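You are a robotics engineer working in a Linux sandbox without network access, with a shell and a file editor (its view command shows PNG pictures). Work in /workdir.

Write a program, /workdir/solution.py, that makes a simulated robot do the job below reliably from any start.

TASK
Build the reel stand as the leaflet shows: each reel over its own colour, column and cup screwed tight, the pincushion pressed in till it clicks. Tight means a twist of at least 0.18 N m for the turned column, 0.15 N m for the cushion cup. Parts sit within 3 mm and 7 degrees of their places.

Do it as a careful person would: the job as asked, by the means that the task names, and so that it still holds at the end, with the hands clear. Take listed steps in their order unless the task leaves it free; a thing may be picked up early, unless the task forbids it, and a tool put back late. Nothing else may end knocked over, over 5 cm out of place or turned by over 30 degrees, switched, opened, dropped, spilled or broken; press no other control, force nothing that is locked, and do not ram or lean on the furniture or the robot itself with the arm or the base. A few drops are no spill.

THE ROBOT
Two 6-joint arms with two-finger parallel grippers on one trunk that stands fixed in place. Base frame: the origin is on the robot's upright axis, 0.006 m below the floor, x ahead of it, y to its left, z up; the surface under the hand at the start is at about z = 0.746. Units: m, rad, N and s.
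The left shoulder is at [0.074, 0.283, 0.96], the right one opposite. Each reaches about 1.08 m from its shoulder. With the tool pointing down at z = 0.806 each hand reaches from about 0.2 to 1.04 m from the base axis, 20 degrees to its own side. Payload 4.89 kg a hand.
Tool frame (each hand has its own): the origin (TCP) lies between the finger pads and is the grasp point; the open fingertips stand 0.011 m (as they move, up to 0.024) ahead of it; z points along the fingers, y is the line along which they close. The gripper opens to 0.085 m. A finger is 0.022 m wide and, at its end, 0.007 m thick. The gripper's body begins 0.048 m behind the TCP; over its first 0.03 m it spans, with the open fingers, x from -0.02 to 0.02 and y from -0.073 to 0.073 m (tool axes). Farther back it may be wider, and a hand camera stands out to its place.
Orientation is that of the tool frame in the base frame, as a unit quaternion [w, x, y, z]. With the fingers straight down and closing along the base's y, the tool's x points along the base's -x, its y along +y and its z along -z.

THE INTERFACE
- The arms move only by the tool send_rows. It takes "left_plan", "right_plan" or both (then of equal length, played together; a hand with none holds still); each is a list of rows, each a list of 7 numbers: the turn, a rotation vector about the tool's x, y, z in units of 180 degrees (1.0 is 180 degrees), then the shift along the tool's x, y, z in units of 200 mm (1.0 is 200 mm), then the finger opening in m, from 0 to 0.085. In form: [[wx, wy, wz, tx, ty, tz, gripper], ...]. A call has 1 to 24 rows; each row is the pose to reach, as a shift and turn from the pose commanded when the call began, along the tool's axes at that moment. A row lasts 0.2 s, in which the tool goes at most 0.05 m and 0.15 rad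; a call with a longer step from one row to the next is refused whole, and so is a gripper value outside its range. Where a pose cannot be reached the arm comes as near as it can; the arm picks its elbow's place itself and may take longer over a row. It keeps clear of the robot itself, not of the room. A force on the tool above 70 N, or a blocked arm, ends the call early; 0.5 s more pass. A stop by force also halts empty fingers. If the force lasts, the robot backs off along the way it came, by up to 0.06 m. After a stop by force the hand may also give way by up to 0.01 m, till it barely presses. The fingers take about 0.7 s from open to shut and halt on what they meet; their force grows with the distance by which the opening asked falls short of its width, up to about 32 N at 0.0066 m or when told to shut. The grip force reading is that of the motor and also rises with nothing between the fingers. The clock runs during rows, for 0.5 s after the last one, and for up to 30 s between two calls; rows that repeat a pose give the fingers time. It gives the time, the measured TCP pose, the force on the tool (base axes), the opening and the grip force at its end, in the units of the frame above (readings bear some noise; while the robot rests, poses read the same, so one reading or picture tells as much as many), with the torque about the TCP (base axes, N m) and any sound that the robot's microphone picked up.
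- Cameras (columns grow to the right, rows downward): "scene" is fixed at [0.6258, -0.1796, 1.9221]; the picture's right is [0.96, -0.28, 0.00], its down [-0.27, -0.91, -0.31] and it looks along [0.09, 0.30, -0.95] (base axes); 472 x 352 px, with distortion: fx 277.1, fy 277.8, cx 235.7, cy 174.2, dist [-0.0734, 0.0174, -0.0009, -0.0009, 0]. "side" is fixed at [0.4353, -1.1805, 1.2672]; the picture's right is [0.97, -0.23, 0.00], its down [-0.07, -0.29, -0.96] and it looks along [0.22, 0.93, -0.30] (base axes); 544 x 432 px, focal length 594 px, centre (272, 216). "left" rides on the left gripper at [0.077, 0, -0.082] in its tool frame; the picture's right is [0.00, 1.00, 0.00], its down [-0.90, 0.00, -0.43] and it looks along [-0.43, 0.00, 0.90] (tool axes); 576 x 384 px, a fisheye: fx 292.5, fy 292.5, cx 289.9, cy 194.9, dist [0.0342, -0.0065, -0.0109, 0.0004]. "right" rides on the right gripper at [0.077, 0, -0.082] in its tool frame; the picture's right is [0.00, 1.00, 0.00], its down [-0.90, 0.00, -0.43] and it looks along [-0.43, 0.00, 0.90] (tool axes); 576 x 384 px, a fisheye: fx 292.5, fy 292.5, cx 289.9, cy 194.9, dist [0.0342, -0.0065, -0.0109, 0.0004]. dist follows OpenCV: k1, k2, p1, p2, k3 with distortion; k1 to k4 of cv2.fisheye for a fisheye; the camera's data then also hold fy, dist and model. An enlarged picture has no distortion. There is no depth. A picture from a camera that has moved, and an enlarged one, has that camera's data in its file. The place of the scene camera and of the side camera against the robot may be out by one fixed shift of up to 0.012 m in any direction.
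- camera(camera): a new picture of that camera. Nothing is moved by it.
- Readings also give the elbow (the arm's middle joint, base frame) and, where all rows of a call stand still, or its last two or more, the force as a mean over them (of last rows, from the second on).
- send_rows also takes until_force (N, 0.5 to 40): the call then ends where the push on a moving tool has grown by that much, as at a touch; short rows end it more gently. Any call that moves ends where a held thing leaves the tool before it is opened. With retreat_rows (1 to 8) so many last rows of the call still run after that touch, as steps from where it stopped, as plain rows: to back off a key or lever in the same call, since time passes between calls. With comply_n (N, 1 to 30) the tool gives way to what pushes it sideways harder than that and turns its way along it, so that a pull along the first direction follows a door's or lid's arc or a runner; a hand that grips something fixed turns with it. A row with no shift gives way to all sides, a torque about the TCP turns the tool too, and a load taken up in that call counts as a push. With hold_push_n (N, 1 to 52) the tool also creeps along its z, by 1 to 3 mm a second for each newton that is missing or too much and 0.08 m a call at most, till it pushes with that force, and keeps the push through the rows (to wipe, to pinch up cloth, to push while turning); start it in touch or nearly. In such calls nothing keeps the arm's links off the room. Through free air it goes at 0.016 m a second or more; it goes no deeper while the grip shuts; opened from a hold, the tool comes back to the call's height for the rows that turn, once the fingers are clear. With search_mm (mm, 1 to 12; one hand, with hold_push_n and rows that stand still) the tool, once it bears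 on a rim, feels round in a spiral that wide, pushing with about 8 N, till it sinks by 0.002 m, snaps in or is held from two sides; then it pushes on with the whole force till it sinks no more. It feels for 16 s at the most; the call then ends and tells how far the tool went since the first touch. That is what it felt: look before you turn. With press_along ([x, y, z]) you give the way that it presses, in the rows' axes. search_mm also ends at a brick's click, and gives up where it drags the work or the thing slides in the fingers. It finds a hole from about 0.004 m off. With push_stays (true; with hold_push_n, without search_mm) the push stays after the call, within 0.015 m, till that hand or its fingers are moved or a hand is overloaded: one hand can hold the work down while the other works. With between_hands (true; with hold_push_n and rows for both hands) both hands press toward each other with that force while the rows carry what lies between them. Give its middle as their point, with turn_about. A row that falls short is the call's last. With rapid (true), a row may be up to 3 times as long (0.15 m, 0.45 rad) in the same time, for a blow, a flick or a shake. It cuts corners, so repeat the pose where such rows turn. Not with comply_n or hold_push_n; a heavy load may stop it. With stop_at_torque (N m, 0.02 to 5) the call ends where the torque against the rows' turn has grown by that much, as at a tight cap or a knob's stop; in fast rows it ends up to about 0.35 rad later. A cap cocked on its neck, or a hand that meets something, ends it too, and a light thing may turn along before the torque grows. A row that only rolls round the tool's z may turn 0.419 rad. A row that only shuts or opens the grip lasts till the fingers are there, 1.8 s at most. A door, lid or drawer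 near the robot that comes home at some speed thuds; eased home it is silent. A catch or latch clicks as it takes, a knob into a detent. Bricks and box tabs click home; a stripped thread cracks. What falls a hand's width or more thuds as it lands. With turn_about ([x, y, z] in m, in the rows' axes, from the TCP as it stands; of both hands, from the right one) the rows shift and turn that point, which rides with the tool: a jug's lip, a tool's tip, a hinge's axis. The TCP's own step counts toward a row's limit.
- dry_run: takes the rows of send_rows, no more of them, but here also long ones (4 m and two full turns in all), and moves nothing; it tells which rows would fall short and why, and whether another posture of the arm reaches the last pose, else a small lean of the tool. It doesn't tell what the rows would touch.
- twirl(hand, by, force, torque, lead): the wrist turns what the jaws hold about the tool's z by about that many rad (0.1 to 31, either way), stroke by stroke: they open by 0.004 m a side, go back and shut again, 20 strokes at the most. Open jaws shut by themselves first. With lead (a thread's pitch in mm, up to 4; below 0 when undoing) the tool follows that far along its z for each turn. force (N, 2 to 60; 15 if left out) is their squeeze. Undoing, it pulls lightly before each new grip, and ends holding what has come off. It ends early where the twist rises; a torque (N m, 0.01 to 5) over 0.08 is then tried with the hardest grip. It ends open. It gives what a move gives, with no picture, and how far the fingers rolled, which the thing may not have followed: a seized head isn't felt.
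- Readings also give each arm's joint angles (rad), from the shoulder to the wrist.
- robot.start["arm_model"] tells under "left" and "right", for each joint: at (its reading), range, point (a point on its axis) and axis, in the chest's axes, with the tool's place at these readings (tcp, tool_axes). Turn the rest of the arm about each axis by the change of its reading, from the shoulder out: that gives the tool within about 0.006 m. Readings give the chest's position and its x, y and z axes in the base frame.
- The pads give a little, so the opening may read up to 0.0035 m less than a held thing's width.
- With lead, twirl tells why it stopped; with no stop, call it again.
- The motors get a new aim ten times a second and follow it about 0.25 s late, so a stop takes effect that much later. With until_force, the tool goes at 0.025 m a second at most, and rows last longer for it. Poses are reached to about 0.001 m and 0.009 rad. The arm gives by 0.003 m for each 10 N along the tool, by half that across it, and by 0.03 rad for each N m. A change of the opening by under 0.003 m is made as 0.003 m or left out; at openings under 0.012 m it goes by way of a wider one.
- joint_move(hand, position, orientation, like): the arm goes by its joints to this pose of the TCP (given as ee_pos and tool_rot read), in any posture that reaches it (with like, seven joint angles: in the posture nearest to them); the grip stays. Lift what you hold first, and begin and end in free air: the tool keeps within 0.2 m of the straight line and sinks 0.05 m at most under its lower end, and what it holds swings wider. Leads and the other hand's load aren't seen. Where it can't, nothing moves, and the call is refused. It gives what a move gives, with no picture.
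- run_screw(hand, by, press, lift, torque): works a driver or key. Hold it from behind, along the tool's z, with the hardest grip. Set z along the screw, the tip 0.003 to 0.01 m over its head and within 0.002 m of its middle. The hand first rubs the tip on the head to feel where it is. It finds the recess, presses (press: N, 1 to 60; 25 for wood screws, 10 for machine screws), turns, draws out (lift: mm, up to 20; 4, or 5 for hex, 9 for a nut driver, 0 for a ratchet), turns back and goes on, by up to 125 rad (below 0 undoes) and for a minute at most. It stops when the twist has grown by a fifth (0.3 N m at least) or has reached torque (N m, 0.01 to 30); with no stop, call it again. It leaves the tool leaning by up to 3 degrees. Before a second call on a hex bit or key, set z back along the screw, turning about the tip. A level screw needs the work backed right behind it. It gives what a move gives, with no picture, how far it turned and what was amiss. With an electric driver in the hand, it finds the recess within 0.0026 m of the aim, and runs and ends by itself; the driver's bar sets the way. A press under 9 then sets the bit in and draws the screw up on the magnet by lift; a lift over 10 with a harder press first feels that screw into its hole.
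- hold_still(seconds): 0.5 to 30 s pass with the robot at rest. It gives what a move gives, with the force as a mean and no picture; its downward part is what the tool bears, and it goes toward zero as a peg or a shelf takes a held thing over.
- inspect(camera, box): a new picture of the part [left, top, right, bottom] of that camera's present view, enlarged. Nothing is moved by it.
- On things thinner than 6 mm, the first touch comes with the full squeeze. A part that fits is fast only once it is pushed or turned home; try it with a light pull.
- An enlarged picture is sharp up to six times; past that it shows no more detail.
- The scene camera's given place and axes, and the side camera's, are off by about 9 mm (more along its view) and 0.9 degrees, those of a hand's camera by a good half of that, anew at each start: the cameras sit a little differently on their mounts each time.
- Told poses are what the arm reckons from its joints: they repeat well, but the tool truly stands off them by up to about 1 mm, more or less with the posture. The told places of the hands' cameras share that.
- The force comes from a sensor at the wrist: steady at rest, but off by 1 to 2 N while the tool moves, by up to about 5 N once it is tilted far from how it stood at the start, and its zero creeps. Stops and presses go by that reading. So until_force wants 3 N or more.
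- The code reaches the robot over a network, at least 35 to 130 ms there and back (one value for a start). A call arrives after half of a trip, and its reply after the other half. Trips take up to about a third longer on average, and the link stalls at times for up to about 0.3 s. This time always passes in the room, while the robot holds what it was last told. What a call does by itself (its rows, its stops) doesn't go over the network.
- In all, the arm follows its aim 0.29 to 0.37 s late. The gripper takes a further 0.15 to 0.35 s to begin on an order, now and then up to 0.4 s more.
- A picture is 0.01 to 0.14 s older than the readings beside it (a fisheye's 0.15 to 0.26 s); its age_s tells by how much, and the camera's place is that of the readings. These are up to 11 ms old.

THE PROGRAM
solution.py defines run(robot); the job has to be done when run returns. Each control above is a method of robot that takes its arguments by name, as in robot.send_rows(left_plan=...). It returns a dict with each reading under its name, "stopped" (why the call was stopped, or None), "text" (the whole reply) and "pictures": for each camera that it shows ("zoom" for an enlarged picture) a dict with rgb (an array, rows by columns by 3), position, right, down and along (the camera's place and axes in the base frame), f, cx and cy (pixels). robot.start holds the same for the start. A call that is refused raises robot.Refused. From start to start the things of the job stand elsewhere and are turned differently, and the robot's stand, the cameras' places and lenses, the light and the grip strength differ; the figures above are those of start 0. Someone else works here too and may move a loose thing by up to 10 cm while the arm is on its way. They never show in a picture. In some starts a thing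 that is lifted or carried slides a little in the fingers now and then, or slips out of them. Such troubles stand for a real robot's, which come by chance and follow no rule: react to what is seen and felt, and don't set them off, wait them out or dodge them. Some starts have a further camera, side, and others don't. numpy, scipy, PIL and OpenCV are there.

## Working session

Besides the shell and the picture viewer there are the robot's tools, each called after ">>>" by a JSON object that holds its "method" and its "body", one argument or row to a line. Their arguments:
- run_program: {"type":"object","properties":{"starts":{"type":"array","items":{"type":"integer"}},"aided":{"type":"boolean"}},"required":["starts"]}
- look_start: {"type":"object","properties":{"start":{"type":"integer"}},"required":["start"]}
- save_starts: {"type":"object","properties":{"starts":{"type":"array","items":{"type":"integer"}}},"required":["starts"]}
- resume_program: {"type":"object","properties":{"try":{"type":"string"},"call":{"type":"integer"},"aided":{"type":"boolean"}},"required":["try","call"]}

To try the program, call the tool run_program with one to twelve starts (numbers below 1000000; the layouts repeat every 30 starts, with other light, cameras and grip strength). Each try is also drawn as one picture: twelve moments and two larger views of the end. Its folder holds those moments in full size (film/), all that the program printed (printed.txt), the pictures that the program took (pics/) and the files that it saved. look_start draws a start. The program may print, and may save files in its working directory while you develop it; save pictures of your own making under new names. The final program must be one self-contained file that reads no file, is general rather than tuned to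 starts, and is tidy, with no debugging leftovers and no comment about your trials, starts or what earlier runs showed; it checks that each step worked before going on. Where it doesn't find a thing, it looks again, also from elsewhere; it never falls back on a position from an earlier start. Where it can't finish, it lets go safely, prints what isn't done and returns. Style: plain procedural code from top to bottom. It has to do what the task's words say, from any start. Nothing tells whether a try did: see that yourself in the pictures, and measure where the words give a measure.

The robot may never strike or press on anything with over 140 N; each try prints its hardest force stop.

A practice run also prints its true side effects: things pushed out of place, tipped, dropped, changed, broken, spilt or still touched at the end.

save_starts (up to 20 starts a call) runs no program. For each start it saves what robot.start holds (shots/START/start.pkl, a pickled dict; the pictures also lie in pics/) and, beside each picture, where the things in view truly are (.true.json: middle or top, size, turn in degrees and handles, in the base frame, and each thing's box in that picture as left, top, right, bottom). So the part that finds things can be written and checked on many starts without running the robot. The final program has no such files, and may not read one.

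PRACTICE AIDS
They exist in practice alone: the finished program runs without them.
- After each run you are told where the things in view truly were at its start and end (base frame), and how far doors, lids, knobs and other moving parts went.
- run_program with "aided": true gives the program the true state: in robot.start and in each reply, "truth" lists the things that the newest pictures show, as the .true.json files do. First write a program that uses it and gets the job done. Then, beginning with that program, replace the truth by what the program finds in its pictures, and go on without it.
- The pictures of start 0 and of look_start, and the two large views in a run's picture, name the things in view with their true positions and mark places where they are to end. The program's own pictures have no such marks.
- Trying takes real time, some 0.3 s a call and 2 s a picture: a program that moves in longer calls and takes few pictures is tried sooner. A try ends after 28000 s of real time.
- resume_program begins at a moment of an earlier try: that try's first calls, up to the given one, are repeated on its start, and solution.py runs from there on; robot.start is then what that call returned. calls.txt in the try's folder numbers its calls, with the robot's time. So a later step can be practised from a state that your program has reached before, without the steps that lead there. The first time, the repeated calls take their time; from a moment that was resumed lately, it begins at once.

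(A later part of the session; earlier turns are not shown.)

```bash
cd /workdir; ls; wc -l dev/*.py; cat dev/p0_shapes.py dev/p1_arms.py
```

```text
dev
log.txt
pics
runs
shots
show.py
show2.py
solution.py
start0
    62 dev/base0.py
    13 dev/data.py
    12 dev/ed.py
     4 dev/embed.py
    18 dev/fake.py
    79 dev/geo0.py
    26 dev/hough.py
    29 dev/lib.py
    13 dev/mont.py
   311 dev/p0_shapes.py
   239 dev/p1_arms.py
   155 dev/p2_pictures.py
    80 dev/p3_fit.py
   158 dev/p4_search.py
   235 dev/p5_handling.py
   332 dev/p6_job.py
    82 dev/prof.py
    11 dev/prof_init.py
     8 dev/show.py
    80 dev/sim.py
    21 dev/stats.py
     8 dev/truth.py
    94 dev/x_debug.py
    16 dev/x_drop.py
    76 dev/x_exp.py
    36 dev/x_proxy.py
    20 dev/x_survey.py
  2218 total
"""Builds the reel stand: foot, washer, tier, column, pins, reels, dish, cup, pincushion.

Every part is a turned shape. Its pose is found by fitting that shape's edges to enlarged
pictures of the hand cameras. Poses are 4 x 4 matrices in the base frame; a part's frame has
its origin in the middle of its underside and z along its axis.
"""
import functools
import itertools
import re

import cv2
import numpy as np
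from numpy.lib.stride_tricks import sliding_window_view
from scipy.spatial.transform import Rotation

MM = 0.001
UP = np.array([0.0, 0.0, 1.0])
SIDE = {"left": 1, "right": -1}
COLOURS = ("blue", "green", "yellow", "red")
PINS = ("first pin", "second pin", "third pin", "fourth pin")
REELS = tuple(colour + " reel" for colour in COLOURS)
PARTS = ("foot", "washer", "tier", "column") + PINS + REELS + ("dish", "cup", "pincushion")

# Half sections as (radius, height) in mm, and the material of each face between two corners:
# iron, brass, wood, cream, thread, velvet, or "-" where the colour tells nothing.
PROFILES = {
    "foot": ([(0, 0), (55.6, 0), (55.6, 6.3), (54, 8.7), (43.8, 12), (26.6, 16.2), (21.9, 22),
              (3.8, 22), (3.8, 69.3), (3, 71), (0, 71)], "iiiiiiibbb"),
    "washer": ([(4.5, 1), (5.4, 0), (15.9, 0), (16.9, 1), (16.9, 8), (15.9, 9), (5.4, 9),
                (4.5, 8), (4.5, 1)], "bbbbbbb-"),
    "tier": ([(4.4, 0), (72.6, 0), (75.6, 3), (75.6, 10), (72.6, 13), (18.9, 13), (15, 16),
              (15, 27), (13.9, 28), (5.3, 28), (4.4, 27), (4.4, 0)], "wwwwwwwww--"),
    "column": ([(0, 0), (13.9, 0), (13.9, 12), (8.9, 17), (13.4, 28), (13.4, 42), (8.9, 54),
                (12.9, 60), (12.9, 66), (2.9, 66), (2.9, 78.6), (2, 80), (0, 80)], "wwwwwwwwwbbb"),
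    "pin": ([(0, 0), (2, 0), (2.9, 1.2), (2.9, 10), (6.4, 10), (6.4, 12), (2.9, 12), (2.9, 50.5),
             (1.4, 54), (0, 54)], "bbbbbbbbb"),
    "reel": ([(3.5, 1.3), (5.2, 0), (12.4, 0), (14.5, 0), (15, 3), (14.1, 3.8), (14.1, 30.2),
              (15, 31), (14.5, 34), (12.4, 34), (5.2, 34), (3.5, 32.7), (3.5, 1.3)], "ctcc-t-cctc-"),
    "dish": ([(3.5, 0), (25.4, 0), (27.9, 3), (27.9, 13), (25.3, 13), (24.4, 5), (4.4, 5),
              (3.5, 4), (3.5, 0)], "bbbbbbb-"),
    "cup": ([(0, 0), (11.9, 0), (11.9, 15), (20.9, 24), (20.9, 36), (17.4, 36), (16.4, 35),
             (16.4, 27), (0, 27)], "wwwwwwww"),
    "pincushion": ([(0, 0), (14.7, 0), (15.9, 1.3), (15.9, 11), (21.4, 13.3), (23, 18.7),
                    (22.9, 24.5), (18.9, 31.4), (10, 35), (0, 36)], "cccvvvvvv"),
}
SMOOTH_CORNERS = {"column": (4, 5), "pincushion": (4, 5, 6, 7, 8)}
SAME_BOTH_WAYS_UP = ("washer", "reel")
# Angles in degrees between a part's axis and the vertical at which it may be found resting.
RESTING_TILTS = {
    "foot": (0, 10), "washer": (0, 20, 34), "tier": (0,), "column": (0, 91), "pin": (0, 95),
    "reel": (0, 20, 90), "dish": (0, 14, 180), "cup": (0, 20, 70, 180),
    "pincushion": (0, 20, 69, 150, 180),
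}
SET_DOWN_TILTS = {"column": (0, 91), "pin": (95,), "reel": (0, 90), "dish": (0, 70), "cup": (0, 70, 90),
                  "pincushion": (0, 69, 90)}
# Where the pads hold a part, in mm: its width there, the height, the fingertips' depth past it.
GRIPS = {
    "foot": (7.6, 55, 15), "washer": (33.8, 5, 3), "tier": (30, 22, 5), "column": (26.8, 38, 7),
    "pin": (5.8, 40, 9), "reel": (29, 20, 7), "dish": (55.8, 8, 5), "cup": (41.8, 30, 7),
    "pincushion": (45, 22, 6),
}
SPARE_GRIP_HEIGHTS = {"column": (3, 65), "reel": (33,)}
# The part on which a part sits, and in mm: how high, and by how much higher it begins to go in.
SEATS = {
    "washer": ("foot", 22, 49), "tier": ("foot", 31, 40), "column": ("tier", 28, 12),
    "pin": ("tier", 3, 10), "reel": ("pin", 12, 42), "dish": ("column", 66, 14),
    "cup": ("column", 71, 9), "pincushion": ("cup", 27, 10),
}
TIGHTENING_TORQUES = {"column": 0.25, "cup": 0.22}
SPOTS = 51.7 * MM * np.array([[1, 0, 0], [0, 1, 0], [-1, 0, 0], [0, -1, 0]]) + 13 * MM * UP

# Boxes as (low corner, high corner) in the board's frame: origin in the middle of its top,
# x across it away from the robot.
BOARD = ((-0.135, -0.42, -0.05), (0.135, 0.42, 0.0))
RIM = 0.006
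PIN_BLOCK = ((0.03, -0.22, -0.05), (0.11, -0.14, 0.0118))
BLOCK_HOLES = np.array([(x, y, 0.002) for x in (0.045, 0.095) for y in (-0.155, -0.205)])
TABLE = ((-0.24, -0.6, -0.8), (0.6, 0.6, -0.01))
KEEP_OUT = (((0.22, -0.6, -0.1), (0.6, 0.3, 0.05)), ((0.32, 0.1, -0.1), (0.7, 0.7, 0.4)),
            ((0.01, 0.62, -0.8), (1.5, 1.5, 1.5)), ((-2.0, 0.96, -0.8), (2.0, 2.0, 1.5)))
ROUGH_BOARD_HEIGHT = 0.752

# Expected errors of a pose before a fit: about x, y and z in rad, then along them in m.
LOOSE = (0.1, 0.1, 0.1, 0.01, 0.01, 0.004)
LEVEL = (0.003, 0.003, 0.1, 0.03, 0.03, 0.002)
SNUG = (0.02, 0.02, 0.02, 0.001, 0.001, 0.001)
FOUND = 0.33
DOWN = np.diag([-1.0, 1.0, -1.0])
TOOL_LENGTH = 0.242
FINGER_ROOM = 0.012
HEADROOM = 0.055
CLEAR_VIEW = np.array([-0.28, 0.0, 0.96])

state = {}


# ---------------------------------------------------------------- geometry

def unit(v):
    return v / np.maximum(np.linalg.norm(v, axis=-1, keepdims=True), 1e-12)


def dot(a, b):
    return (a * b).sum(-1)


def angle_between(a, b):
    return np.degrees(np.arccos(np.clip(dot(a, b), -1, 1)))


def frame(rotation=np.eye(3), origin=np.zeros(3)):
    count = np.broadcast_shapes(np.shape(rotation)[:-2], np.shape(origin)[:-1])
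    pose = np.zeros(count + (4, 4))
    pose[..., :3, :3], pose[..., :3, 3], pose[..., 3, 3] = rotation, origin, 1
    return pose


def turn(vector):
    vector = np.asarray(vector, float)
    return Rotation.from_rotvec(vector.reshape(-1, 3)).as_matrix().reshape(vector.shape + (3,))


def turn_vector(rotation):
    return Rotation.from_matrix(rotation).as_rotvec()


def spins(count):
    return turn(np.outer(np.arange(count) * 2 * np.pi / count, UP))


def tip_over(start, end):
    """The shortest rotation that takes one direction to another."""
    axis = unit(np.cross(start, end) + [1e-9, 0, 0])
    return turn(axis * np.radians(angle_between(start, end))[..., None])


def directions(tilt, count):
    return spins(count) @ np.array([np.sin(np.radians(tilt)), 0, np.cos(np.radians(tilt))])


def shifted(pose, shift):
    return frame(pose[..., :3, :3], pose[..., :3, 3] + shift)


def to_base(pose, points):
    if pose.ndim == 2:
        return points @ pose[:3, :3].T + pose[:3, 3]
    return points @ pose[:, :3, :3].transpose(0, 2, 1) + pose[:, None, :3, 3]


def to_local(pose, points):
    return (points - pose[:3, 3]) @ pose[:3, :3]


def box_distance(box, points):
    outside = np.maximum(box[0] - points, points - box[1])
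    return np.linalg.norm(np.maximum(outside, 0), axis=-1) + np.minimum(outside.max(-1), 0)


def box_hides(box, points, eye):
    crossings = (np.array(box)[:, None] - points) / (eye - points + 1e-12)
    enter, leave = crossings.min(0).max(-1), crossings.max(0).min(-1)
    return (enter < leave) & (leave > 0.005)


# ---------------------------------------------------------------- the parts' shapes

def circle(radius, height, count):
    outward = directions(90, count)
    return outward * radius + height * UP, outward


def flat_ring(centre, radius):
    points, out = circle(radius, 0, int(16 + 1800 * radius))
    return np.c_[points + centre, np.cross(UP, out), [[*UP, *UP, 1]] * len(points)]


def make_shape(kind):
    """Edge circles, surface samples, a bounding point set and a distance map of one part."""
    profile, materials = np.array(PROFILES[kind][0]) * MM, PROFILES[kind][1]
    faces = np.diff(profile, axis=0)
    normals = unit(np.c_[faces[:, 1], -faces[:, 0]])
    rims, skin, skin_materials = [], [], []
    for i in range(1, len(profile) - 1):
        points, out = circle(*profile[i], int(16 + 1800 * profile[i, 0]))
        before, after = (out * n[0] + UP * n[1] for n in normals[i - 1:i + 1])
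        sharp = np.full(len(points), i not in SMOOTH_CORNERS.get(kind, ()))
        rims.append(np.c_[points, np.cross(UP, out), before, after, sharp])
    for spot in SPOTS if kind == "tier" else ():
        rims += [flat_ring(spot, 19.3 * MM), flat_ring(spot, 9 * MM), flat_ring(spot - MM * UP, 3.2 * MM)]
    height, radius = profile[:, 1].max(), profile[:, 0].max()
    gap = max(radius / 8, 1.5 * MM)
    for corner, face, normal, material in zip(profile, faces, normals, materials):
        rings = int(np.linalg.norm(face) / gap + 0.5) if material != "-" else 0
        for r, z in corner + np.outer(np.arange(rings) + 0.5, face) / max(rings, 1):
            points, out = circle(r, z, int(3 + 4 * r / gap))
            skin.append(np.c_[points, out * normal[0] + UP * normal[1]])
            skin_materials += material * len(points)
    corners = profile[cv2.convexHull(profile.astype("f4"), returnPoints=False).ravel()]
    hull = np.vstack([circle(r, z, int(6 + 300 * r))[0] for r, z in corners if r > 0])
    section = np.ones((1200, 800), "u1")
    cv2.fillPoly(section, [np.round(profile * 4000 + [0, 400]).astype("i4")], 0)
    distance = cv2.distanceTransform(section, cv2.DIST_L2, 0) / 4000
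    return {"profile": profile, "faces": faces, "normals": normals, "rims": np.vstack(rims),
            "skin": np.vstack(skin), "materials": np.array(skin_materials), "hull": hull,
            "distance": distance, "height": height, "radius": radius,
            "size": np.linalg.norm(profile - [0, height / 2], axis=1).max()}


def make_board_shape():
    """The top edges of the board, of its wooden rim, of the pin block and of the pins' collars."""
    rims = [flat_ring(hole + 12 * MM * UP, 6.4 * MM) for hole in BLOCK_HOLES]
    for (low, high), inset in ((BOARD, 0.3 * MM), (BOARD, RIM), (PIN_BLOCK, 0)):
        centre, half = np.add(low, high) / 2, np.subtract(high, low) / 2
        for out in directions(90, 4):
            along = np.cross(UP, out)
            for step in np.arange(RIM - abs(along @ half), abs(along @ half) - RIM, 4 * MM):
                rims.append([*(centre + (out + UP) * half - out * inset + along * step), *along, *UP, *UP, 1])
    no_faces = np.zeros((0, 2))
    return {"rims": np.vstack(rims), "profile": no_faces, "faces": no_faces, "normals": no_faces, "height": 0}


SHAPES = {kind: make_shape(kind) for kind in PROFILES} | {"board": make_board_shape()}


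def kind_of(name):
    return name.split()[-1]


def shape_of(name):
    return SHAPES[kind_of(name)]


def middle(name, pose):
    return pose[..., :3, 3] + pose[..., :3, 2] * shape_of(name)["height"] / 2


def pose_about(name, rotation, centre):
    return frame(rotation, centre - rotation[..., 2] * shape_of(name)["height"] / 2)


def tilt_of(pose):
    return angle_between(pose[..., :3, 2], UP)


def part_distance(name, pose, points):
    local = to_local(pose, points) * 4000
    column = np.minimum(np.hypot(local[..., 0], local[..., 1]) + 0.5, 799).astype(int)
    return shape_of(name)["distance"][np.clip(local[..., 2] + 400.5, 0, 1199).astype(int), column]


def part_hides(name, pose, points, eye):
    """Which of the points' lines of sight run through one of the part's conical faces."""
    shape = shape_of(name)
    points, corner, face = to_local(pose, points), shape["profile"][:-1].T, shape["faces"].T
    sight = unit(to_local(pose, eye) - points)
    nr, nz = shape["normals"].T
    k, m = nr * corner[0] + nz * (corner[1] - points[:, 2:]), nz * sight[:, 2:]
    ss, ps, pp = (dot(a[:, :2], b[:, :2])[:, None]
                  for a, b in ((sight, sight), (points, sight), (points, points)))
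    a, b, c = nr ** 2 * ss - m * m + 1e-15, nr ** 2 * ps + k * m, nr ** 2 * pp - k * k
    root = np.sqrt(np.maximum(b * b - a * c, 0))
    t = np.stack([root - b, -root - b]) / a
    r = np.sqrt(np.maximum(pp + 2 * ps * t + ss * t * t, 0)) - corner[0]
    z = points[:, 2:] + t * sight[:, 2:] - corner[1]
    along = (r * face[0] + z * face[1]) / (face ** 2).sum(0)
    return ((t > 0.3 * MM) & (along >= 0) & (along <= 1) & (abs(r * nr + z * nz) < 1e-6)).any((0, 2))


def part_edges(name, pose, eye):
    """Points and tangents of the creases and the silhouette that show from the eye."""
    shape, local_eye = shape_of(name), to_local(pose, eye)
    rims = shape["rims"]
    before, after = (dot(rims[:, i:i + 3], local_eye - rims[:, :3]) > 0 for i in (6, 9))
    edges = [rims[np.where(rims[:, 12] > 0, before | after, before != after), :6]]
    span, bearing = np.hypot(*local_eye[:2]), np.arctan2(local_eye[1], local_eye[0])
    for corner, face, (nr, nz) in zip(shape["profile"], shape["faces"], shape["normals"]):
        graze = nr * corner[0] - nz * (local_eye[2] - corner[1])
        count = int(np.hypot(*face) / (1.2 * MM))
        if count and abs(graze) < abs(nr * span):
            section = corner + np.outer((np.arange(count) + 0.5) / count, face)
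            for angle in bearing + np.arccos(graze / (nr * span)) * np.array([-1, 1]):
                plane = np.array([[np.cos(angle), np.sin(angle), 0], UP])
                edges.append(np.hstack([section @ plane, np.tile(unit(face @ plane), (count, 1))]))
    edges = np.vstack(edges)
    points, tangents = to_base(pose, edges[:, :3]), edges[:, 3:] @ pose[:3, :3].T
    shown = ~part_hides(name, pose, points, eye)
    return points[shown], tangents[shown]


def ground_height(points):
    board = state["board"]
    local = to_local(board, points)[..., :2]
    tops = [np.where(((local > low[:2]) & (local < high[:2])).all(-1), high[2], TABLE[1][2])
            for low, high in (BOARD, PIN_BLOCK)]
    heights = board[2, 3] + np.maximum(*tops)
    if "tier" in state["built"]:
        tier = state["things"]["tier"]
        x, y, z = to_local(tier, points).T
        heights[(np.hypot(x, y) < SHAPES["tier"]["radius"]) & (z > 5 * MM)] = tier[2, 3] + SPOTS[0, 2]
    return heights


def resting(name, pose):
    """The pose raised or lowered till the part touches what is under it; a pin stands in a hole."""
    hull = to_base(pose, shape_of(name)["hull"])
    if kind_of(name) == "pin" and tilt_of(pose) < 20:
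        hull = hull[hull[:, 2] > pose[2, 3] + 5 * MM]
    return shifted(pose, (ground_height(hull) - hull[:, 2]).max() * UP)


# ---------------------------------------------------------------- the arms

def command(tool, **arguments):
    """Calls one of the robot's controls and gives its reply, with the latest value of each reading."""
    try:
        reply = getattr(state["robot"], tool)(**arguments)
    except state["robot"].Refused:
        reply = {"stopped": "refused", "text": "", "pictures": {}}
    state["reading"] = state["reading"] | reply
    state["sounds"] += re.findall("heard: (.*)", reply["text"])
    return state["reading"]


def read(hand, what):
    return np.array(state["reading"][hand + "_" + what])


def tool_pose(hand):
    w, x, y, z = read(hand, "tool_rot")
    return frame(Rotation.from_quat([x, y, z, w]).as_matrix(), read(hand, "ee_pos"))


def park_pose(hand):
    return frame(DOWN, np.array([0.36, 0.44 * SIDE[hand], 1.06]))


def fingertip(opening):
    """How far the fingertips stand ahead of the TCP; they swing on links of 57 mm."""
    return np.sqrt(0.057 ** 2 - (opening / 2 - 0.0061) ** 2) - 0.0338


def hand_spheres(opening):
    """The gripper and its camera as spheres (x, y, z, radius) in the tool frame."""
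    half, tip = opening / 2 / MM, fingertip(opening) / MM
    finger = [(x, half + 3.5, tip - z, 3.5) for x in (-7.5, 0, 7.5) for z in (3.5, 13, 24)]
    finger += [(x, half + y, tip - 0.5, 0.5) for x in (-10.5, 10.5) for y in (0.5, 6.5)]
    finger += [(x, half + 8, tip - z, 7) for x in (-4, 4) for z in (13, 23, 33)]
    finger += [(x, half + 8, tip - 45, 8) for x in (-12, 12)]
    finger += [(0, half + 21, tip - 52, 14), (0, half / 2 + 41, tip / 2 - 66, 14), (0, 57, -80, 16),
               (0, 12, -68, 20)]
    body = [(0, 0, -105, 41), (0, 0, -145, 44), (0, 0, -185, 48), (83, 0, -96, 23),
            (55, 0, -112, 13), (-50, 0, -85, 18), (-50, 0, -105, 18)]
    return np.vstack([finger, np.multiply(finger, (1, -1, 1, 1)), body]) * MM


def arm_layout(hand, poses):
    """The arm's posture at these tool poses: its links as spheres, the wrist's roll, the direction
    from which the roll counts, and the room left (m) before the arm is stretched or folded."""
    side, along = SIDE[hand], poses[:, :3, 2]
    shoulder = np.array([0.06, 0.42 * side, 0.96])
    wrist = poses[:, :3, 3] - TOOL_LENGTH * along
    x, y, _ = (wrist - shoulder).T
    heading = np.arctan2(y, x) + side * np.arcsin(np.minimum(0.134 / np.hypot(x, y), 1))
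    ahead = np.c_[np.cos(heading), np.sin(heading), 0 * heading]
    across = np.cross(UP, ahead)
    back = unit(np.cross(across, along))
    bend = wrist + 0.1 * back
    forward, rise = dot(bend - shoulder, ahead), (bend - shoulder)[:, 2]
    span = np.hypot(forward, rise)
    slope = np.arctan2(rise, forward) + np.arccos(np.minimum((0.0285 + span ** 2) / (0.85 * span), 1))
    elbow = shoulder + 0.425 * (ahead * np.cos(slope)[:, None] + UP * np.sin(slope)[:, None])
    forearm_end = bend + 0.127 * side * across
    centres = [wrist, bend, forearm_end, elbow - 0.13 * side * across]
    centres += [forearm_end + (elbow - forearm_end) * k / 5 for k in range(1, 6)]
    radii = np.tile([0.066, 0.064, 0.064, 0.08, 0.05, 0.05, 0.05, 0.05, 0.07], (len(poses), 1))
    roll = np.arctan2(dot(np.cross(back, poses[:, :3, 0]), along), dot(back, poses[:, :3, 0]))
    room = np.min([0.808 - span, span - 0.19, wrist[:, 0] - 0.25, 0.2 * (2.9 - abs(roll)),
                   0.3 * (0.92 - abs(dot(along, across)))], axis=0)
    return np.dstack([np.stack(centres, 1), radii]), roll, back, room


def sphere_clearance(spheres, ignore=()):
    """For each row of spheres, the least distance to the room and the parts."""
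    centres, radii = spheres[..., :3], spheres[..., 3]
    distance = np.full(radii.shape, 0.2)
    if "board" in state:
        local = to_local(state["board"], centres)
        for box in (BOARD, PIN_BLOCK, TABLE) + KEEP_OUT:
            distance = np.minimum(distance, box_distance(box, local))
    for name, pose in state["things"].items():
        offset = centres - middle(name, pose)
        near = dot(offset, offset) < (shape_of(name)["size"] + radii + 0.03) ** 2
        if name not in ignore and near.any():
            distance[near] = np.minimum(distance[near], part_distance(name, pose, centres[near]))
    return (distance - radii).min(-1)


def placed_spheres(poses, spheres):
    return np.dstack([to_base(poses, spheres[:, :3]), np.tile(spheres[:, 3], (len(poses), 1))])


def gap_between(spheres, others):
    offsets = spheres[:, :, None, :3] - others[:, None, :, :3]
    return (np.sqrt(dot(offsets, offsets)) - spheres[:, :, None, 3] - others[:, None, :, 3]).min((1, 2))


def bulk(hand, poses):
    """The arm with its hand and any load, as a few large spheres."""
    rough_hand = np.array([[0, 0, -0.01, 0.08], [0.03, 0, -0.11, 0.08]])
    return np.hstack([arm_layout(hand, poses)[0], placed_spheres(poses, rough_hand)])


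def clearance(hand, poses, spheres, ignore=()):
    """The free distance round the hand's spheres and the arm at each pose; -1 where out of reach."""
    arm, _, _, room = arm_layout(hand, poses)
    other, = set(SIDE) - {hand}
    free = np.full(len(poses), -1.0)
    reached = room > 0
    if reached.any():
        gripper, arm = placed_spheres(poses[reached], spheres), arm[reached]
        free[reached] = np.min([
            sphere_clearance(gripper, ignore), sphere_clearance(arm) - 0.01,
            gap_between(gripper[:, -7:], arm[:, [2, 4, 5, 6]]),
            gap_between(bulk(hand, poses[reached]), bulk(other, park_pose(other)[None])) - 0.02], axis=0)
    return free


def headroom(poses, spheres):
    """By how much the hand's spheres stay above any part that may lie about unnoticed."""
    lowest = (to_base(poses, spheres[:, :3])[..., 2] - spheres[:, 3]).min(1)
    return lowest - HEADROOM - (state["board"][2, 3] if "board" in state else ROUGH_BOARD_HEIGHT)


def sweep(hand, ends, detour, uprighting):
    """Poses from one end to the other with the wrist going straight and rolling evenly, save that
    the middle is shifted by the detour and the tool is turned toward upright there."""
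    share = np.linspace(0, 1, 41)[:, None]
    weights, bulge = np.hstack([1 - share, share]), 1 - (2 * share - 1) ** 4
    along = unit(weights @ ends[:, :3, 2] - uprighting * bulge * UP)
    points = weights @ (ends[:, :3, 3] - TOOL_LENGTH * ends[:, :3, 2]) + TOOL_LENGTH * along
    points[:, 2] = weights @ ends[:, 2, 3]
    points += bulge * detour
    roll = weights @ arm_layout(hand, ends)[1][:, None]
    back = arm_layout(hand, frame(tip_over(UP, along), points))[2]
    x_axis = back * np.cos(roll) + np.cross(along, back) * np.sin(roll)
    return frame(np.dstack([x_axis, np.cross(along, x_axis), along]), points)


def paths(hand, ends, spheres):
    """Ever higher paths between two poses: up, across and down, or in an arc drawn in toward the arm."""
    share = np.linspace(0, 0.9, 10)[:, None]
    inward = unit((park_pose(hand) - ends.mean(0))[:3, 3] * [1, 1, 0])
    for extra, (top, whole, arc, uprighting) in itertools.product(
            np.arange(0, 0.3, 0.02), ((1, 0, 0, 0), (1, 0.5, 0, 0), (0, 0, 1, 0), (0, 0, 1, 1))):
        across = sweep(hand, ends, arc * extra * (UP + inward), uprighting)
        heights = across[:, 2, 3]
        level = max((heights - headroom(across, spheres)).max() - arc * extra, heights.min()) + top * extra
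        lifts = np.maximum(level - heights, whole * extra)[:, None] * UP
        yield np.concatenate([shifted(ends[0], lifts[0] * share), shifted(across, lifts),
                              shifted(ends[1], lifts[-1] * share[::-1])])


def route(hand, goal):
    """The first free path from the tool's pose to the goal, or None."""
    ends, spheres = np.array([tool_pose(hand), goal]), hand_spheres(state["opening"][hand])
    if hand in state["held"]:
        name, hold = state["held"][hand]
        load = np.pad(to_base(hold, shape_of(name)["hull"]), ((0, 0), (0, 1)))
        spheres = np.vstack([load, hand_spheres(GRIPS[kind_of(name)][0] * MM)])
    at_ends = clearance(hand, ends, spheres)
    for margin in (0.012, 0.004):
        for path in paths(hand, ends, spheres):
            from_ends = np.linalg.norm(path[:, None, :3, 3] - ends[:, :3, 3], axis=-1)
            wanted = np.where(from_ends > 0.04, margin, at_ends - 0.002 + 0.05 * from_ends).min(1)
            if (clearance(hand, path, spheres) >= np.minimum(wanted, margin)).all():
                return path
    return None


def send(hand, poses, **options):
    """Sends tool poses as rows, counted from the pose that the tool has now."""
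    start = tool_pose(hand)
    for first in range(0, len(poses), 24):
        steps = np.linalg.inv(start) @ np.array(poses[first:first + 24])
        rows = np.c_[turn_vector(steps[:, :3, :3]) / np.pi, steps[:, :3, 3] / 0.2,
                     np.full(len(steps), state["opening"][hand])]
        stopped = command("send_rows", **{hand + "_plan": rows.tolist()}, **options)["stopped"]
        if stopped:
            return stopped
        start = start @ steps[-1]
    return None


def follow(hand, path, step=0.045, **options):
    """Runs along a path, easing in and out, and settles. Gives the reason if it was stopped."""
    turns = turn_vector(path[:-1, :3, :3].transpose(0, 2, 1) @ path[1:, :3, :3])
    shifts = np.diff(path[:, :3, 3], axis=0)
    spans = np.maximum(np.linalg.norm(turns, axis=1) / 0.14, np.linalg.norm(shifts, axis=1) / step) + 1e-6
    marks = np.r_[0, np.cumsum(spans)]
    pace = np.r_[0.4, np.ones(max(int(np.ceil(marks[-1] - 1.15)), 0)), 0.55, 0.2, 0]
    reached = np.cumsum(pace) / pace.sum() * marks[-1]
    leg = np.minimum(np.searchsorted(marks, reached) - 1, len(spans) - 1)
    share = ((reached - marks[leg]) / spans[leg])[:, None]
    return send(hand, frame(path[leg, :3, :3] @ turn(turns[leg] * share),
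                            path[leg, :3, 3] + shifts[leg] * share), **options)


def go_straight(hand, goal, step=0.02, **options):
    return follow(hand, np.array([tool_pose(hand), goal]), step, **options)


def set_fingers(hand, opening):
    if opening != state["opening"][hand]:
        state["opening"][hand] = float(opening)
        send(hand, [tool_pose(hand)] * 6)


def arrived(hand, goal, tolerance=0.004):
    """Whether the tool is at the goal. A goal that it failed to reach is shunned from then on."""
    left = np.linalg.inv(goal) @ tool_pose(hand)
    there = np.linalg.norm(left[:3, 3]) < tolerance and np.linalg.norm(turn_vector(left[:3, :3])) < 0.06
    if not there:
        state["failures"].append(goal)
    return there


def strain(hand, poses):
    """A cost for tool poses near the end of the arm's reach, over on the other arm's side, or like
    those at which something has failed."""
    room = arm_layout(hand, poses)[3]
    wrist_across = -SIDE[hand] * (poses[:, 1, 3] - TOOL_LENGTH * poses[:, 1, 2])
    cost = np.where(room > 0.004, 200 * np.maximum(0.03 - room, 0), np.inf) + 60 * np.maximum(wrist_across - 0.08, 0)
    for failed in state["failures"]:
        unlike = (poses - failed)[:, :3] / [0.5, 0.5, 0.5, 0.012]
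        cost += 25 * np.exp(-(unlike ** 2).sum((1, 2)))
    return cost


def travel(hand, goal):
    """Moves through free air, with the other arm parked. Tells whether the tool got there."""
    if state["working"] not in (None, hand):
        travel(state["working"], park_pose(state["working"]))
    state["working"] = hand
    path = route(hand, goal)
    if path is not None:
        follow(hand, path)
    return arrived(hand, goal)
```

```bash
cd /workdir; cat dev/p5_handling.py
```

```text
# ---------------------------------------------------------------- planning how to move a part

@functools.cache
def grips(kind):
    """Tool poses in the part's frame with a pad on either side of it, the plain one from above
    first, and their costs. Slanted grips turn a lying part upright; shallow ones fit tight places."""
    width, height, bite = GRIPS[kind]
    holds = [(height, 0, bite, 0), (height, 0, 3, 4), (height, 5, 3, 8), (height, -5, 3, 8),
             (height, 8, 2, 20), (height, -8, 2, 20)]
    holds += [(spare, 0, 3, 25) for spare in SPARE_GRIP_HEIGHTS.get(kind, ())]
    poses, costs = [], []
    for pitch, (height, aside, depth, cost) in itertools.product(sorted(range(-140, 141, 10), key=abs), holds):
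        rotation = turn([0, np.radians(pitch), 0]) @ DOWN
        origin = height * UP + rotation @ [aside, 0, depth - fingertip(width * MM) / MM]
        poses.append(frame(rotation, origin * MM))
        costs.append(cost + abs(pitch) / 10)
    spheres = placed_spheres(np.array(poses), hand_spheres((width + 4) * MM))
    fitting = (part_distance(kind, np.eye(4), spheres[..., :3]) - spheres[..., 3]).min(1) > MM
    return np.array(poses)[fitting], np.array(costs)[fitting]


def pinch_risk(tools, width):
    """From 0 to 1 for each tool pose, how much cloth lies where the fingers would shut."""
    corner = np.array([0.011, width / 2 + 0.004, fingertip(width)])
    gaps = box_distance((-corner, corner), to_base(np.linalg.inv(tools), state["cloth"]))
    return np.tanh(np.exp(-np.maximum(gaps, 0) / (3 * MM)).sum(1) / 15)


def grip_costs(hand, name, pose, grip_poses, rise):
    """For each grip on the part at this pose: the cost, infinite where the hand can't come, rise
    and go, and the tool's pose at the best turn about the part's axis."""
    axis, width = pose[:3, 2], GRIPS[kind_of(name)][0] * MM
    turned = tip_over(UP, axis) @ turn(np.arctan2(axis[1], axis[0]) * UP) @ spins(24)
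    tools = (frame(turned, pose[:3, 3]) @ grip_poses[:, None]).reshape(-1, 4, 4)
    lean = angle_between(tools[:, :3, 2], -UP)
    cost = np.where(lean < 66, (lean / 25) ** 2, np.inf) + abs(arm_layout(hand, tools)[1]) + strain(hand, tools)
    for wider, back, up in ((0, 0, 0), (1, 0, 0), (1, 0.008, 0), (1, 0.025, 0), (1, 0.05, 0),
                            (0, 0, rise / 2 + 0.008), (0, 0, rise + 0.02)):
        left = np.isfinite(cost)
        if left.any():
            free = clearance(hand, shifted(tools[left], up * UP - back * tools[left, :3, 2]),
                             hand_spheres(width + wider * FINGER_ROOM), [name])
            cost[left] += np.where(free > 0.7 * MM, 16 / (1 + np.clip(free / MM, 0, 15)) - 1, np.inf)
    left = np.isfinite(cost)
    cost[left] += 150 * pinch_risk(tools[left], width)
    best = cost.reshape(-1, 24).argmin(1) + 24 * np.arange(len(grip_poses))
    return cost[best], tools[best]


def plan_move(name, hands, goals):
    """The cheapest way to take the part to one of the goals, each a (cost, pose, entry height)."""
    starts = [state["things"][name]]
    if kind_of(name) in SAME_BOTH_WAYS_UP:
        starts.append(pose_about(name, starts[0][:3, :3] @ DOWN, middle(name, starts[0])))
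    grip_poses, own_costs = grips(kind_of(name))
    picks = [(hand, start, *grip_costs(hand, name, start, grip_poses, 0.02)) for hand in hands for start in starts]
    plan, least = None, np.inf
    for goal, (hand, start, costs, tools) in itertools.product(goals, picks):
        costs = costs + own_costs + goal[0] + 4 * (hand != state["working"])
        hopeful = np.flatnonzero(costs < least - 1)
        if len(hopeful):
            totals = costs[hopeful] + grip_costs(hand, name, goal[1], grip_poses[hopeful], goal[2])[0]
            if totals.min() < least:
                least = totals.min()
                plan = {"hand": hand, "start": start, "tool": tools[hopeful[totals.argmin()]], "goal": goal}
    return plan


def reach_shortfalls(spots, height):
    """For each hand and spot, how far the upright hand falls short of easy reach at this height."""
    poses = frame(DOWN, spots + height * UP)
    return np.array([np.maximum(0.03 - arm_layout(hand, poses)[3], 0) for hand in SIDE])


def elbow_room(name, spots):
    """The level distance from each spot to the pin block and the other parts."""
    discs = [(to_base(state["board"], BLOCK_HOLES.mean(0)), 0.05)]
    discs += [(middle(*other), shape_of(other[0])["size"]) for other in others_than(name).items()]
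    return np.min([np.linalg.norm((spots - centre)[:, :2], axis=1) - radius for centre, radius in discs], axis=0)


def among_clothes(name):
    return to_local(state["board"], middle(name, state["things"][name]))[0] > BOARD[1][0]


def spare_places(name, cost=0, near=None):
    """Goals at which the part can be set down to be taken anew: upright if possible, else with its
    top toward the robot."""
    board, goals = state["board"], []
    spots = to_base(board, grid(np.linspace(-0.09, 0.09, 7), np.linspace(-0.36, 0.36, 25)))
    free = elbow_room(name, spots) - shape_of(name)["size"]
    from_stand = np.linalg.norm(spots - state["things"].get("foot", board)[:3, 3], axis=1)
    costs = (300 * np.maximum(0.06 - free, 0) + 1000 * (free < 0.012) + 100 * reach_shortfalls(spots, 0.08).sum(0)
             + 5 * from_stand + 300 * np.maximum(0.17 - from_stand, 0))
    if near is not None:
        costs += 600 * np.linalg.norm(spots - near, axis=1)
    for i, tilt in itertools.product(np.argsort(costs)[[0, 1, 3, 7, 15]], SET_DOWN_TILTS.get(kind_of(name), [0])):
        for axis in directions(tilt, 8 if tilt else 1):
            pose = resting(name, pose_about(name, tip_over(UP, axis), spots[i]))
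            goals.append((cost + costs[i] - costs.min() + 0.7 * tilt + 18 * axis[0], pose, 0))
    for hole in to_base(board, BLOCK_HOLES) if kind_of(name) == "pin" else ():
        if all(part_distance(*other, hole + 0.02 * UP) > 0.01 for other in others_than(name).items()):
            goals.append((cost + 20, frame(origin=hole), SEATS["pin"][2] * MM))
    return sorted(goals, key=lambda goal: goal[0])


def stand_sites():
    """Goals for the foot: wholly on the board, within reach and with room round it. There are
    none if it stands well enough as it is."""
    board, foot = state["board"], state["things"]["foot"]
    spots = np.vstack([foot[:3, 3], to_base(board, grid(np.linspace(-0.075, 0.075, 11), np.linspace(-0.3, 0.3, 41)))])
    shortfalls = reach_shortfalls(spots, 0.26)
    costs = (1000 * shortfalls.min(0) + 60 * shortfalls.max(0) + 10 * np.linalg.norm(spots - spots[0], axis=1)
             + 400 * np.maximum(0.12 - elbow_room("foot", spots), 0))
    on_board = box_distance(BOARD, to_local(board, spots[0] + 0.04 * directions(90, 12))).max() < 3 * MM
    if on_board and tilt_of(foot) < 2 and costs[0] < costs.min() + 8:
        return []
    return [(costs[i], frame(origin=spots[i]), 0) for i in 1 + np.argsort(costs[1:])[:20:4]]


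# ---------------------------------------------------------------- moving a part

def holding(hand, name):
    width = GRIPS[kind_of(name)][0] * MM
    return 0.45 * width < read(hand, "opening") < width + 8 * MM


def measure_hold(hand):
    """Sees how the part lies between the fingers, as it may slide and swivel there. Tells whether
    it is still held."""
    command("hold_still", seconds=0.5)
    name, hold = state["held"][hand]
    tool = tool_pose(hand)
    pose = tool @ hold
    centre = middle(name, pose)
    views = enlarge(hand, centre, shape_of(name)["size"] + 0.014) if holding(hand, name) else []
    if not views:
        return False
    swivels = turn(np.outer(np.radians(np.arange(-60, 61, 6)), tool[:3, 1])) @ pose[:3, :3]
    swivel = swivels[match(name, views[0], centre, 0.014, swivels[:, :, 2])[0].argmax()]
    fits = [fit(name, start, views, (0.01, 0.1, 0.01, 0.002, 0.001, 0.003), reach, axes=tool[:3, :3])
            for start, reach in ((pose, 0), (pose, 0.014), (pose_about(name, swivel, centre), 0.014))]
    score, pose = best_of((found[0] - 0.02 * i, fitted) for i, (fitted, found) in enumerate(fits))
    if score > 0.25:
        state["held"][hand] = (name, np.linalg.inv(tool) @ pose)
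    return True


def withdraw(hand, shift):
    goal = shifted(tool_pose(hand), shift)
    if go_straight(hand, goal, 0.015):
        go_straight(hand, goal, 0.005, until_force=15)


def let_go(hand, name):
    """Opens the fingers just clear of the part and draws them back."""
    if hand in state["held"]:
        state["things"][name] = tool_pose(hand) @ state["held"].pop(hand)[1]
    set_fingers(hand, GRIPS[kind_of(name)][0] * MM + FINGER_ROOM)
    withdraw(hand, -0.05 * tool_pose(hand)[:3, 2])


def reach_round(hand, name, tool):
    """Brings the open fingers round the part, if a last look shows that it is still there."""
    pose, way_back = state["things"][name], -0.05 * tool[:3, 2]
    set_fingers(hand, GRIPS[kind_of(name)][0] * MM + FINGER_ROOM / (2 if among_clothes(name) else 1))
    if travel(hand, shifted(tool, way_back)):
        views = enlarge(hand, middle(name, pose), shape_of(name)["size"] + 0.015)
        seen, found = fit(name, pose, views, SNUG) if views else (pose, [0])
        if found[0] < 0.22 or np.linalg.norm(middle(name, seen) - middle(name, pose)) > 4 * MM:
            return False
        go_straight(hand, tool, 0.005, until_force=7)
        if not state["reading"]["stopped"] and arrived(hand, tool, 2 * MM):
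            return True
        withdraw(hand, tool[:3, 3] + way_back - tool_pose(hand)[:3, 3])
    state["failures"].append(tool)
    return False


def pick_up(name, plan):
    hand = plan["hand"]
    if not reach_round(hand, name, plan["tool"]):
        return False
    set_fingers(hand, 0)
    if not holding(hand, name):
        state["failures"].append(plan["tool"])
        let_go(hand, name)
        return False
    del state["things"][name]
    state["held"][hand] = (name, np.linalg.inv(tool_pose(hand)) @ plan["start"])
    go_straight(hand, shifted(tool_pose(hand), 0.02 * UP), 0.008)
    return True


def lower(hand, goal, entry):
    """Carries the held part over the goal and lowers it till it rests. Tells whether it went down
    as far as it should; if not, it is raised again."""
    if not measure_hold(hand):
        return False
    name, hold = state["held"][hand]
    costs, tools = grip_costs(hand, name, goal, np.linalg.inv(hold)[None], entry)
    if np.isinf(costs[0]) or not travel(hand, shifted(tools[0], (entry + 0.015) * UP)) or not measure_hold(hand):
        return False
    hold = state["held"][hand][1]
    now = tool_pose(hand) @ hold
    seat = frame(tip_over(now[:3, 2], goal[:3, 2]) @ now[:3, :3], goal[:3, 3]) @ np.linalg.inv(hold)
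    go_straight(hand, shifted(seat, (entry + 0.006) * UP))
    go_straight(hand, shifted(seat, -0.008 * UP), 0.003, until_force=7)
    for feeling in ({}, {"search_mm": 5}):
        if entry and holding(hand, name) and 4.5 * MM < (tool_pose(hand) - seat)[2, 3] < entry + 4 * MM:
            send(hand, [tool_pose(hand)] * 18, hold_push_n=9, press_along=(-tool_pose(hand)[2, :3]).tolist(), **feeling)
    height = (tool_pose(hand) - seat)[2, 3]
    if -6 * MM < height < max(0.6 * entry, 5 * MM):
        return holding(hand, name)
    withdraw(hand, (entry + 0.015 - height) * UP)
    return False


def move_part(name, plan):
    """Carries out a plan; where the part won't go to its goal, it is set down elsewhere.
    Tells whether it got to the goal."""
    hand = plan["hand"]
    if not pick_up(name, plan):
        return False
    placed = any(lower(hand, *plan["goal"][1:]) for _ in range(2))
    if not placed and holding(hand, name):
        grip = np.linalg.inv(state["held"][hand][1])[None]
        goals = (goal for goal in spare_places(name) if np.isfinite(grip_costs(hand, name, goal[1], grip, goal[2])[0]))
        goals = [*itertools.islice(goals, 3), (0, plan["start"], 0)]
        if not any(lower(hand, *goal[1:]) for goal in goals) and holding(hand, name):
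            go_straight(hand, shifted(tool_pose(hand), -0.3 * UP), 0.005, until_force=7)
    let_go(hand, name)
    return placed
```

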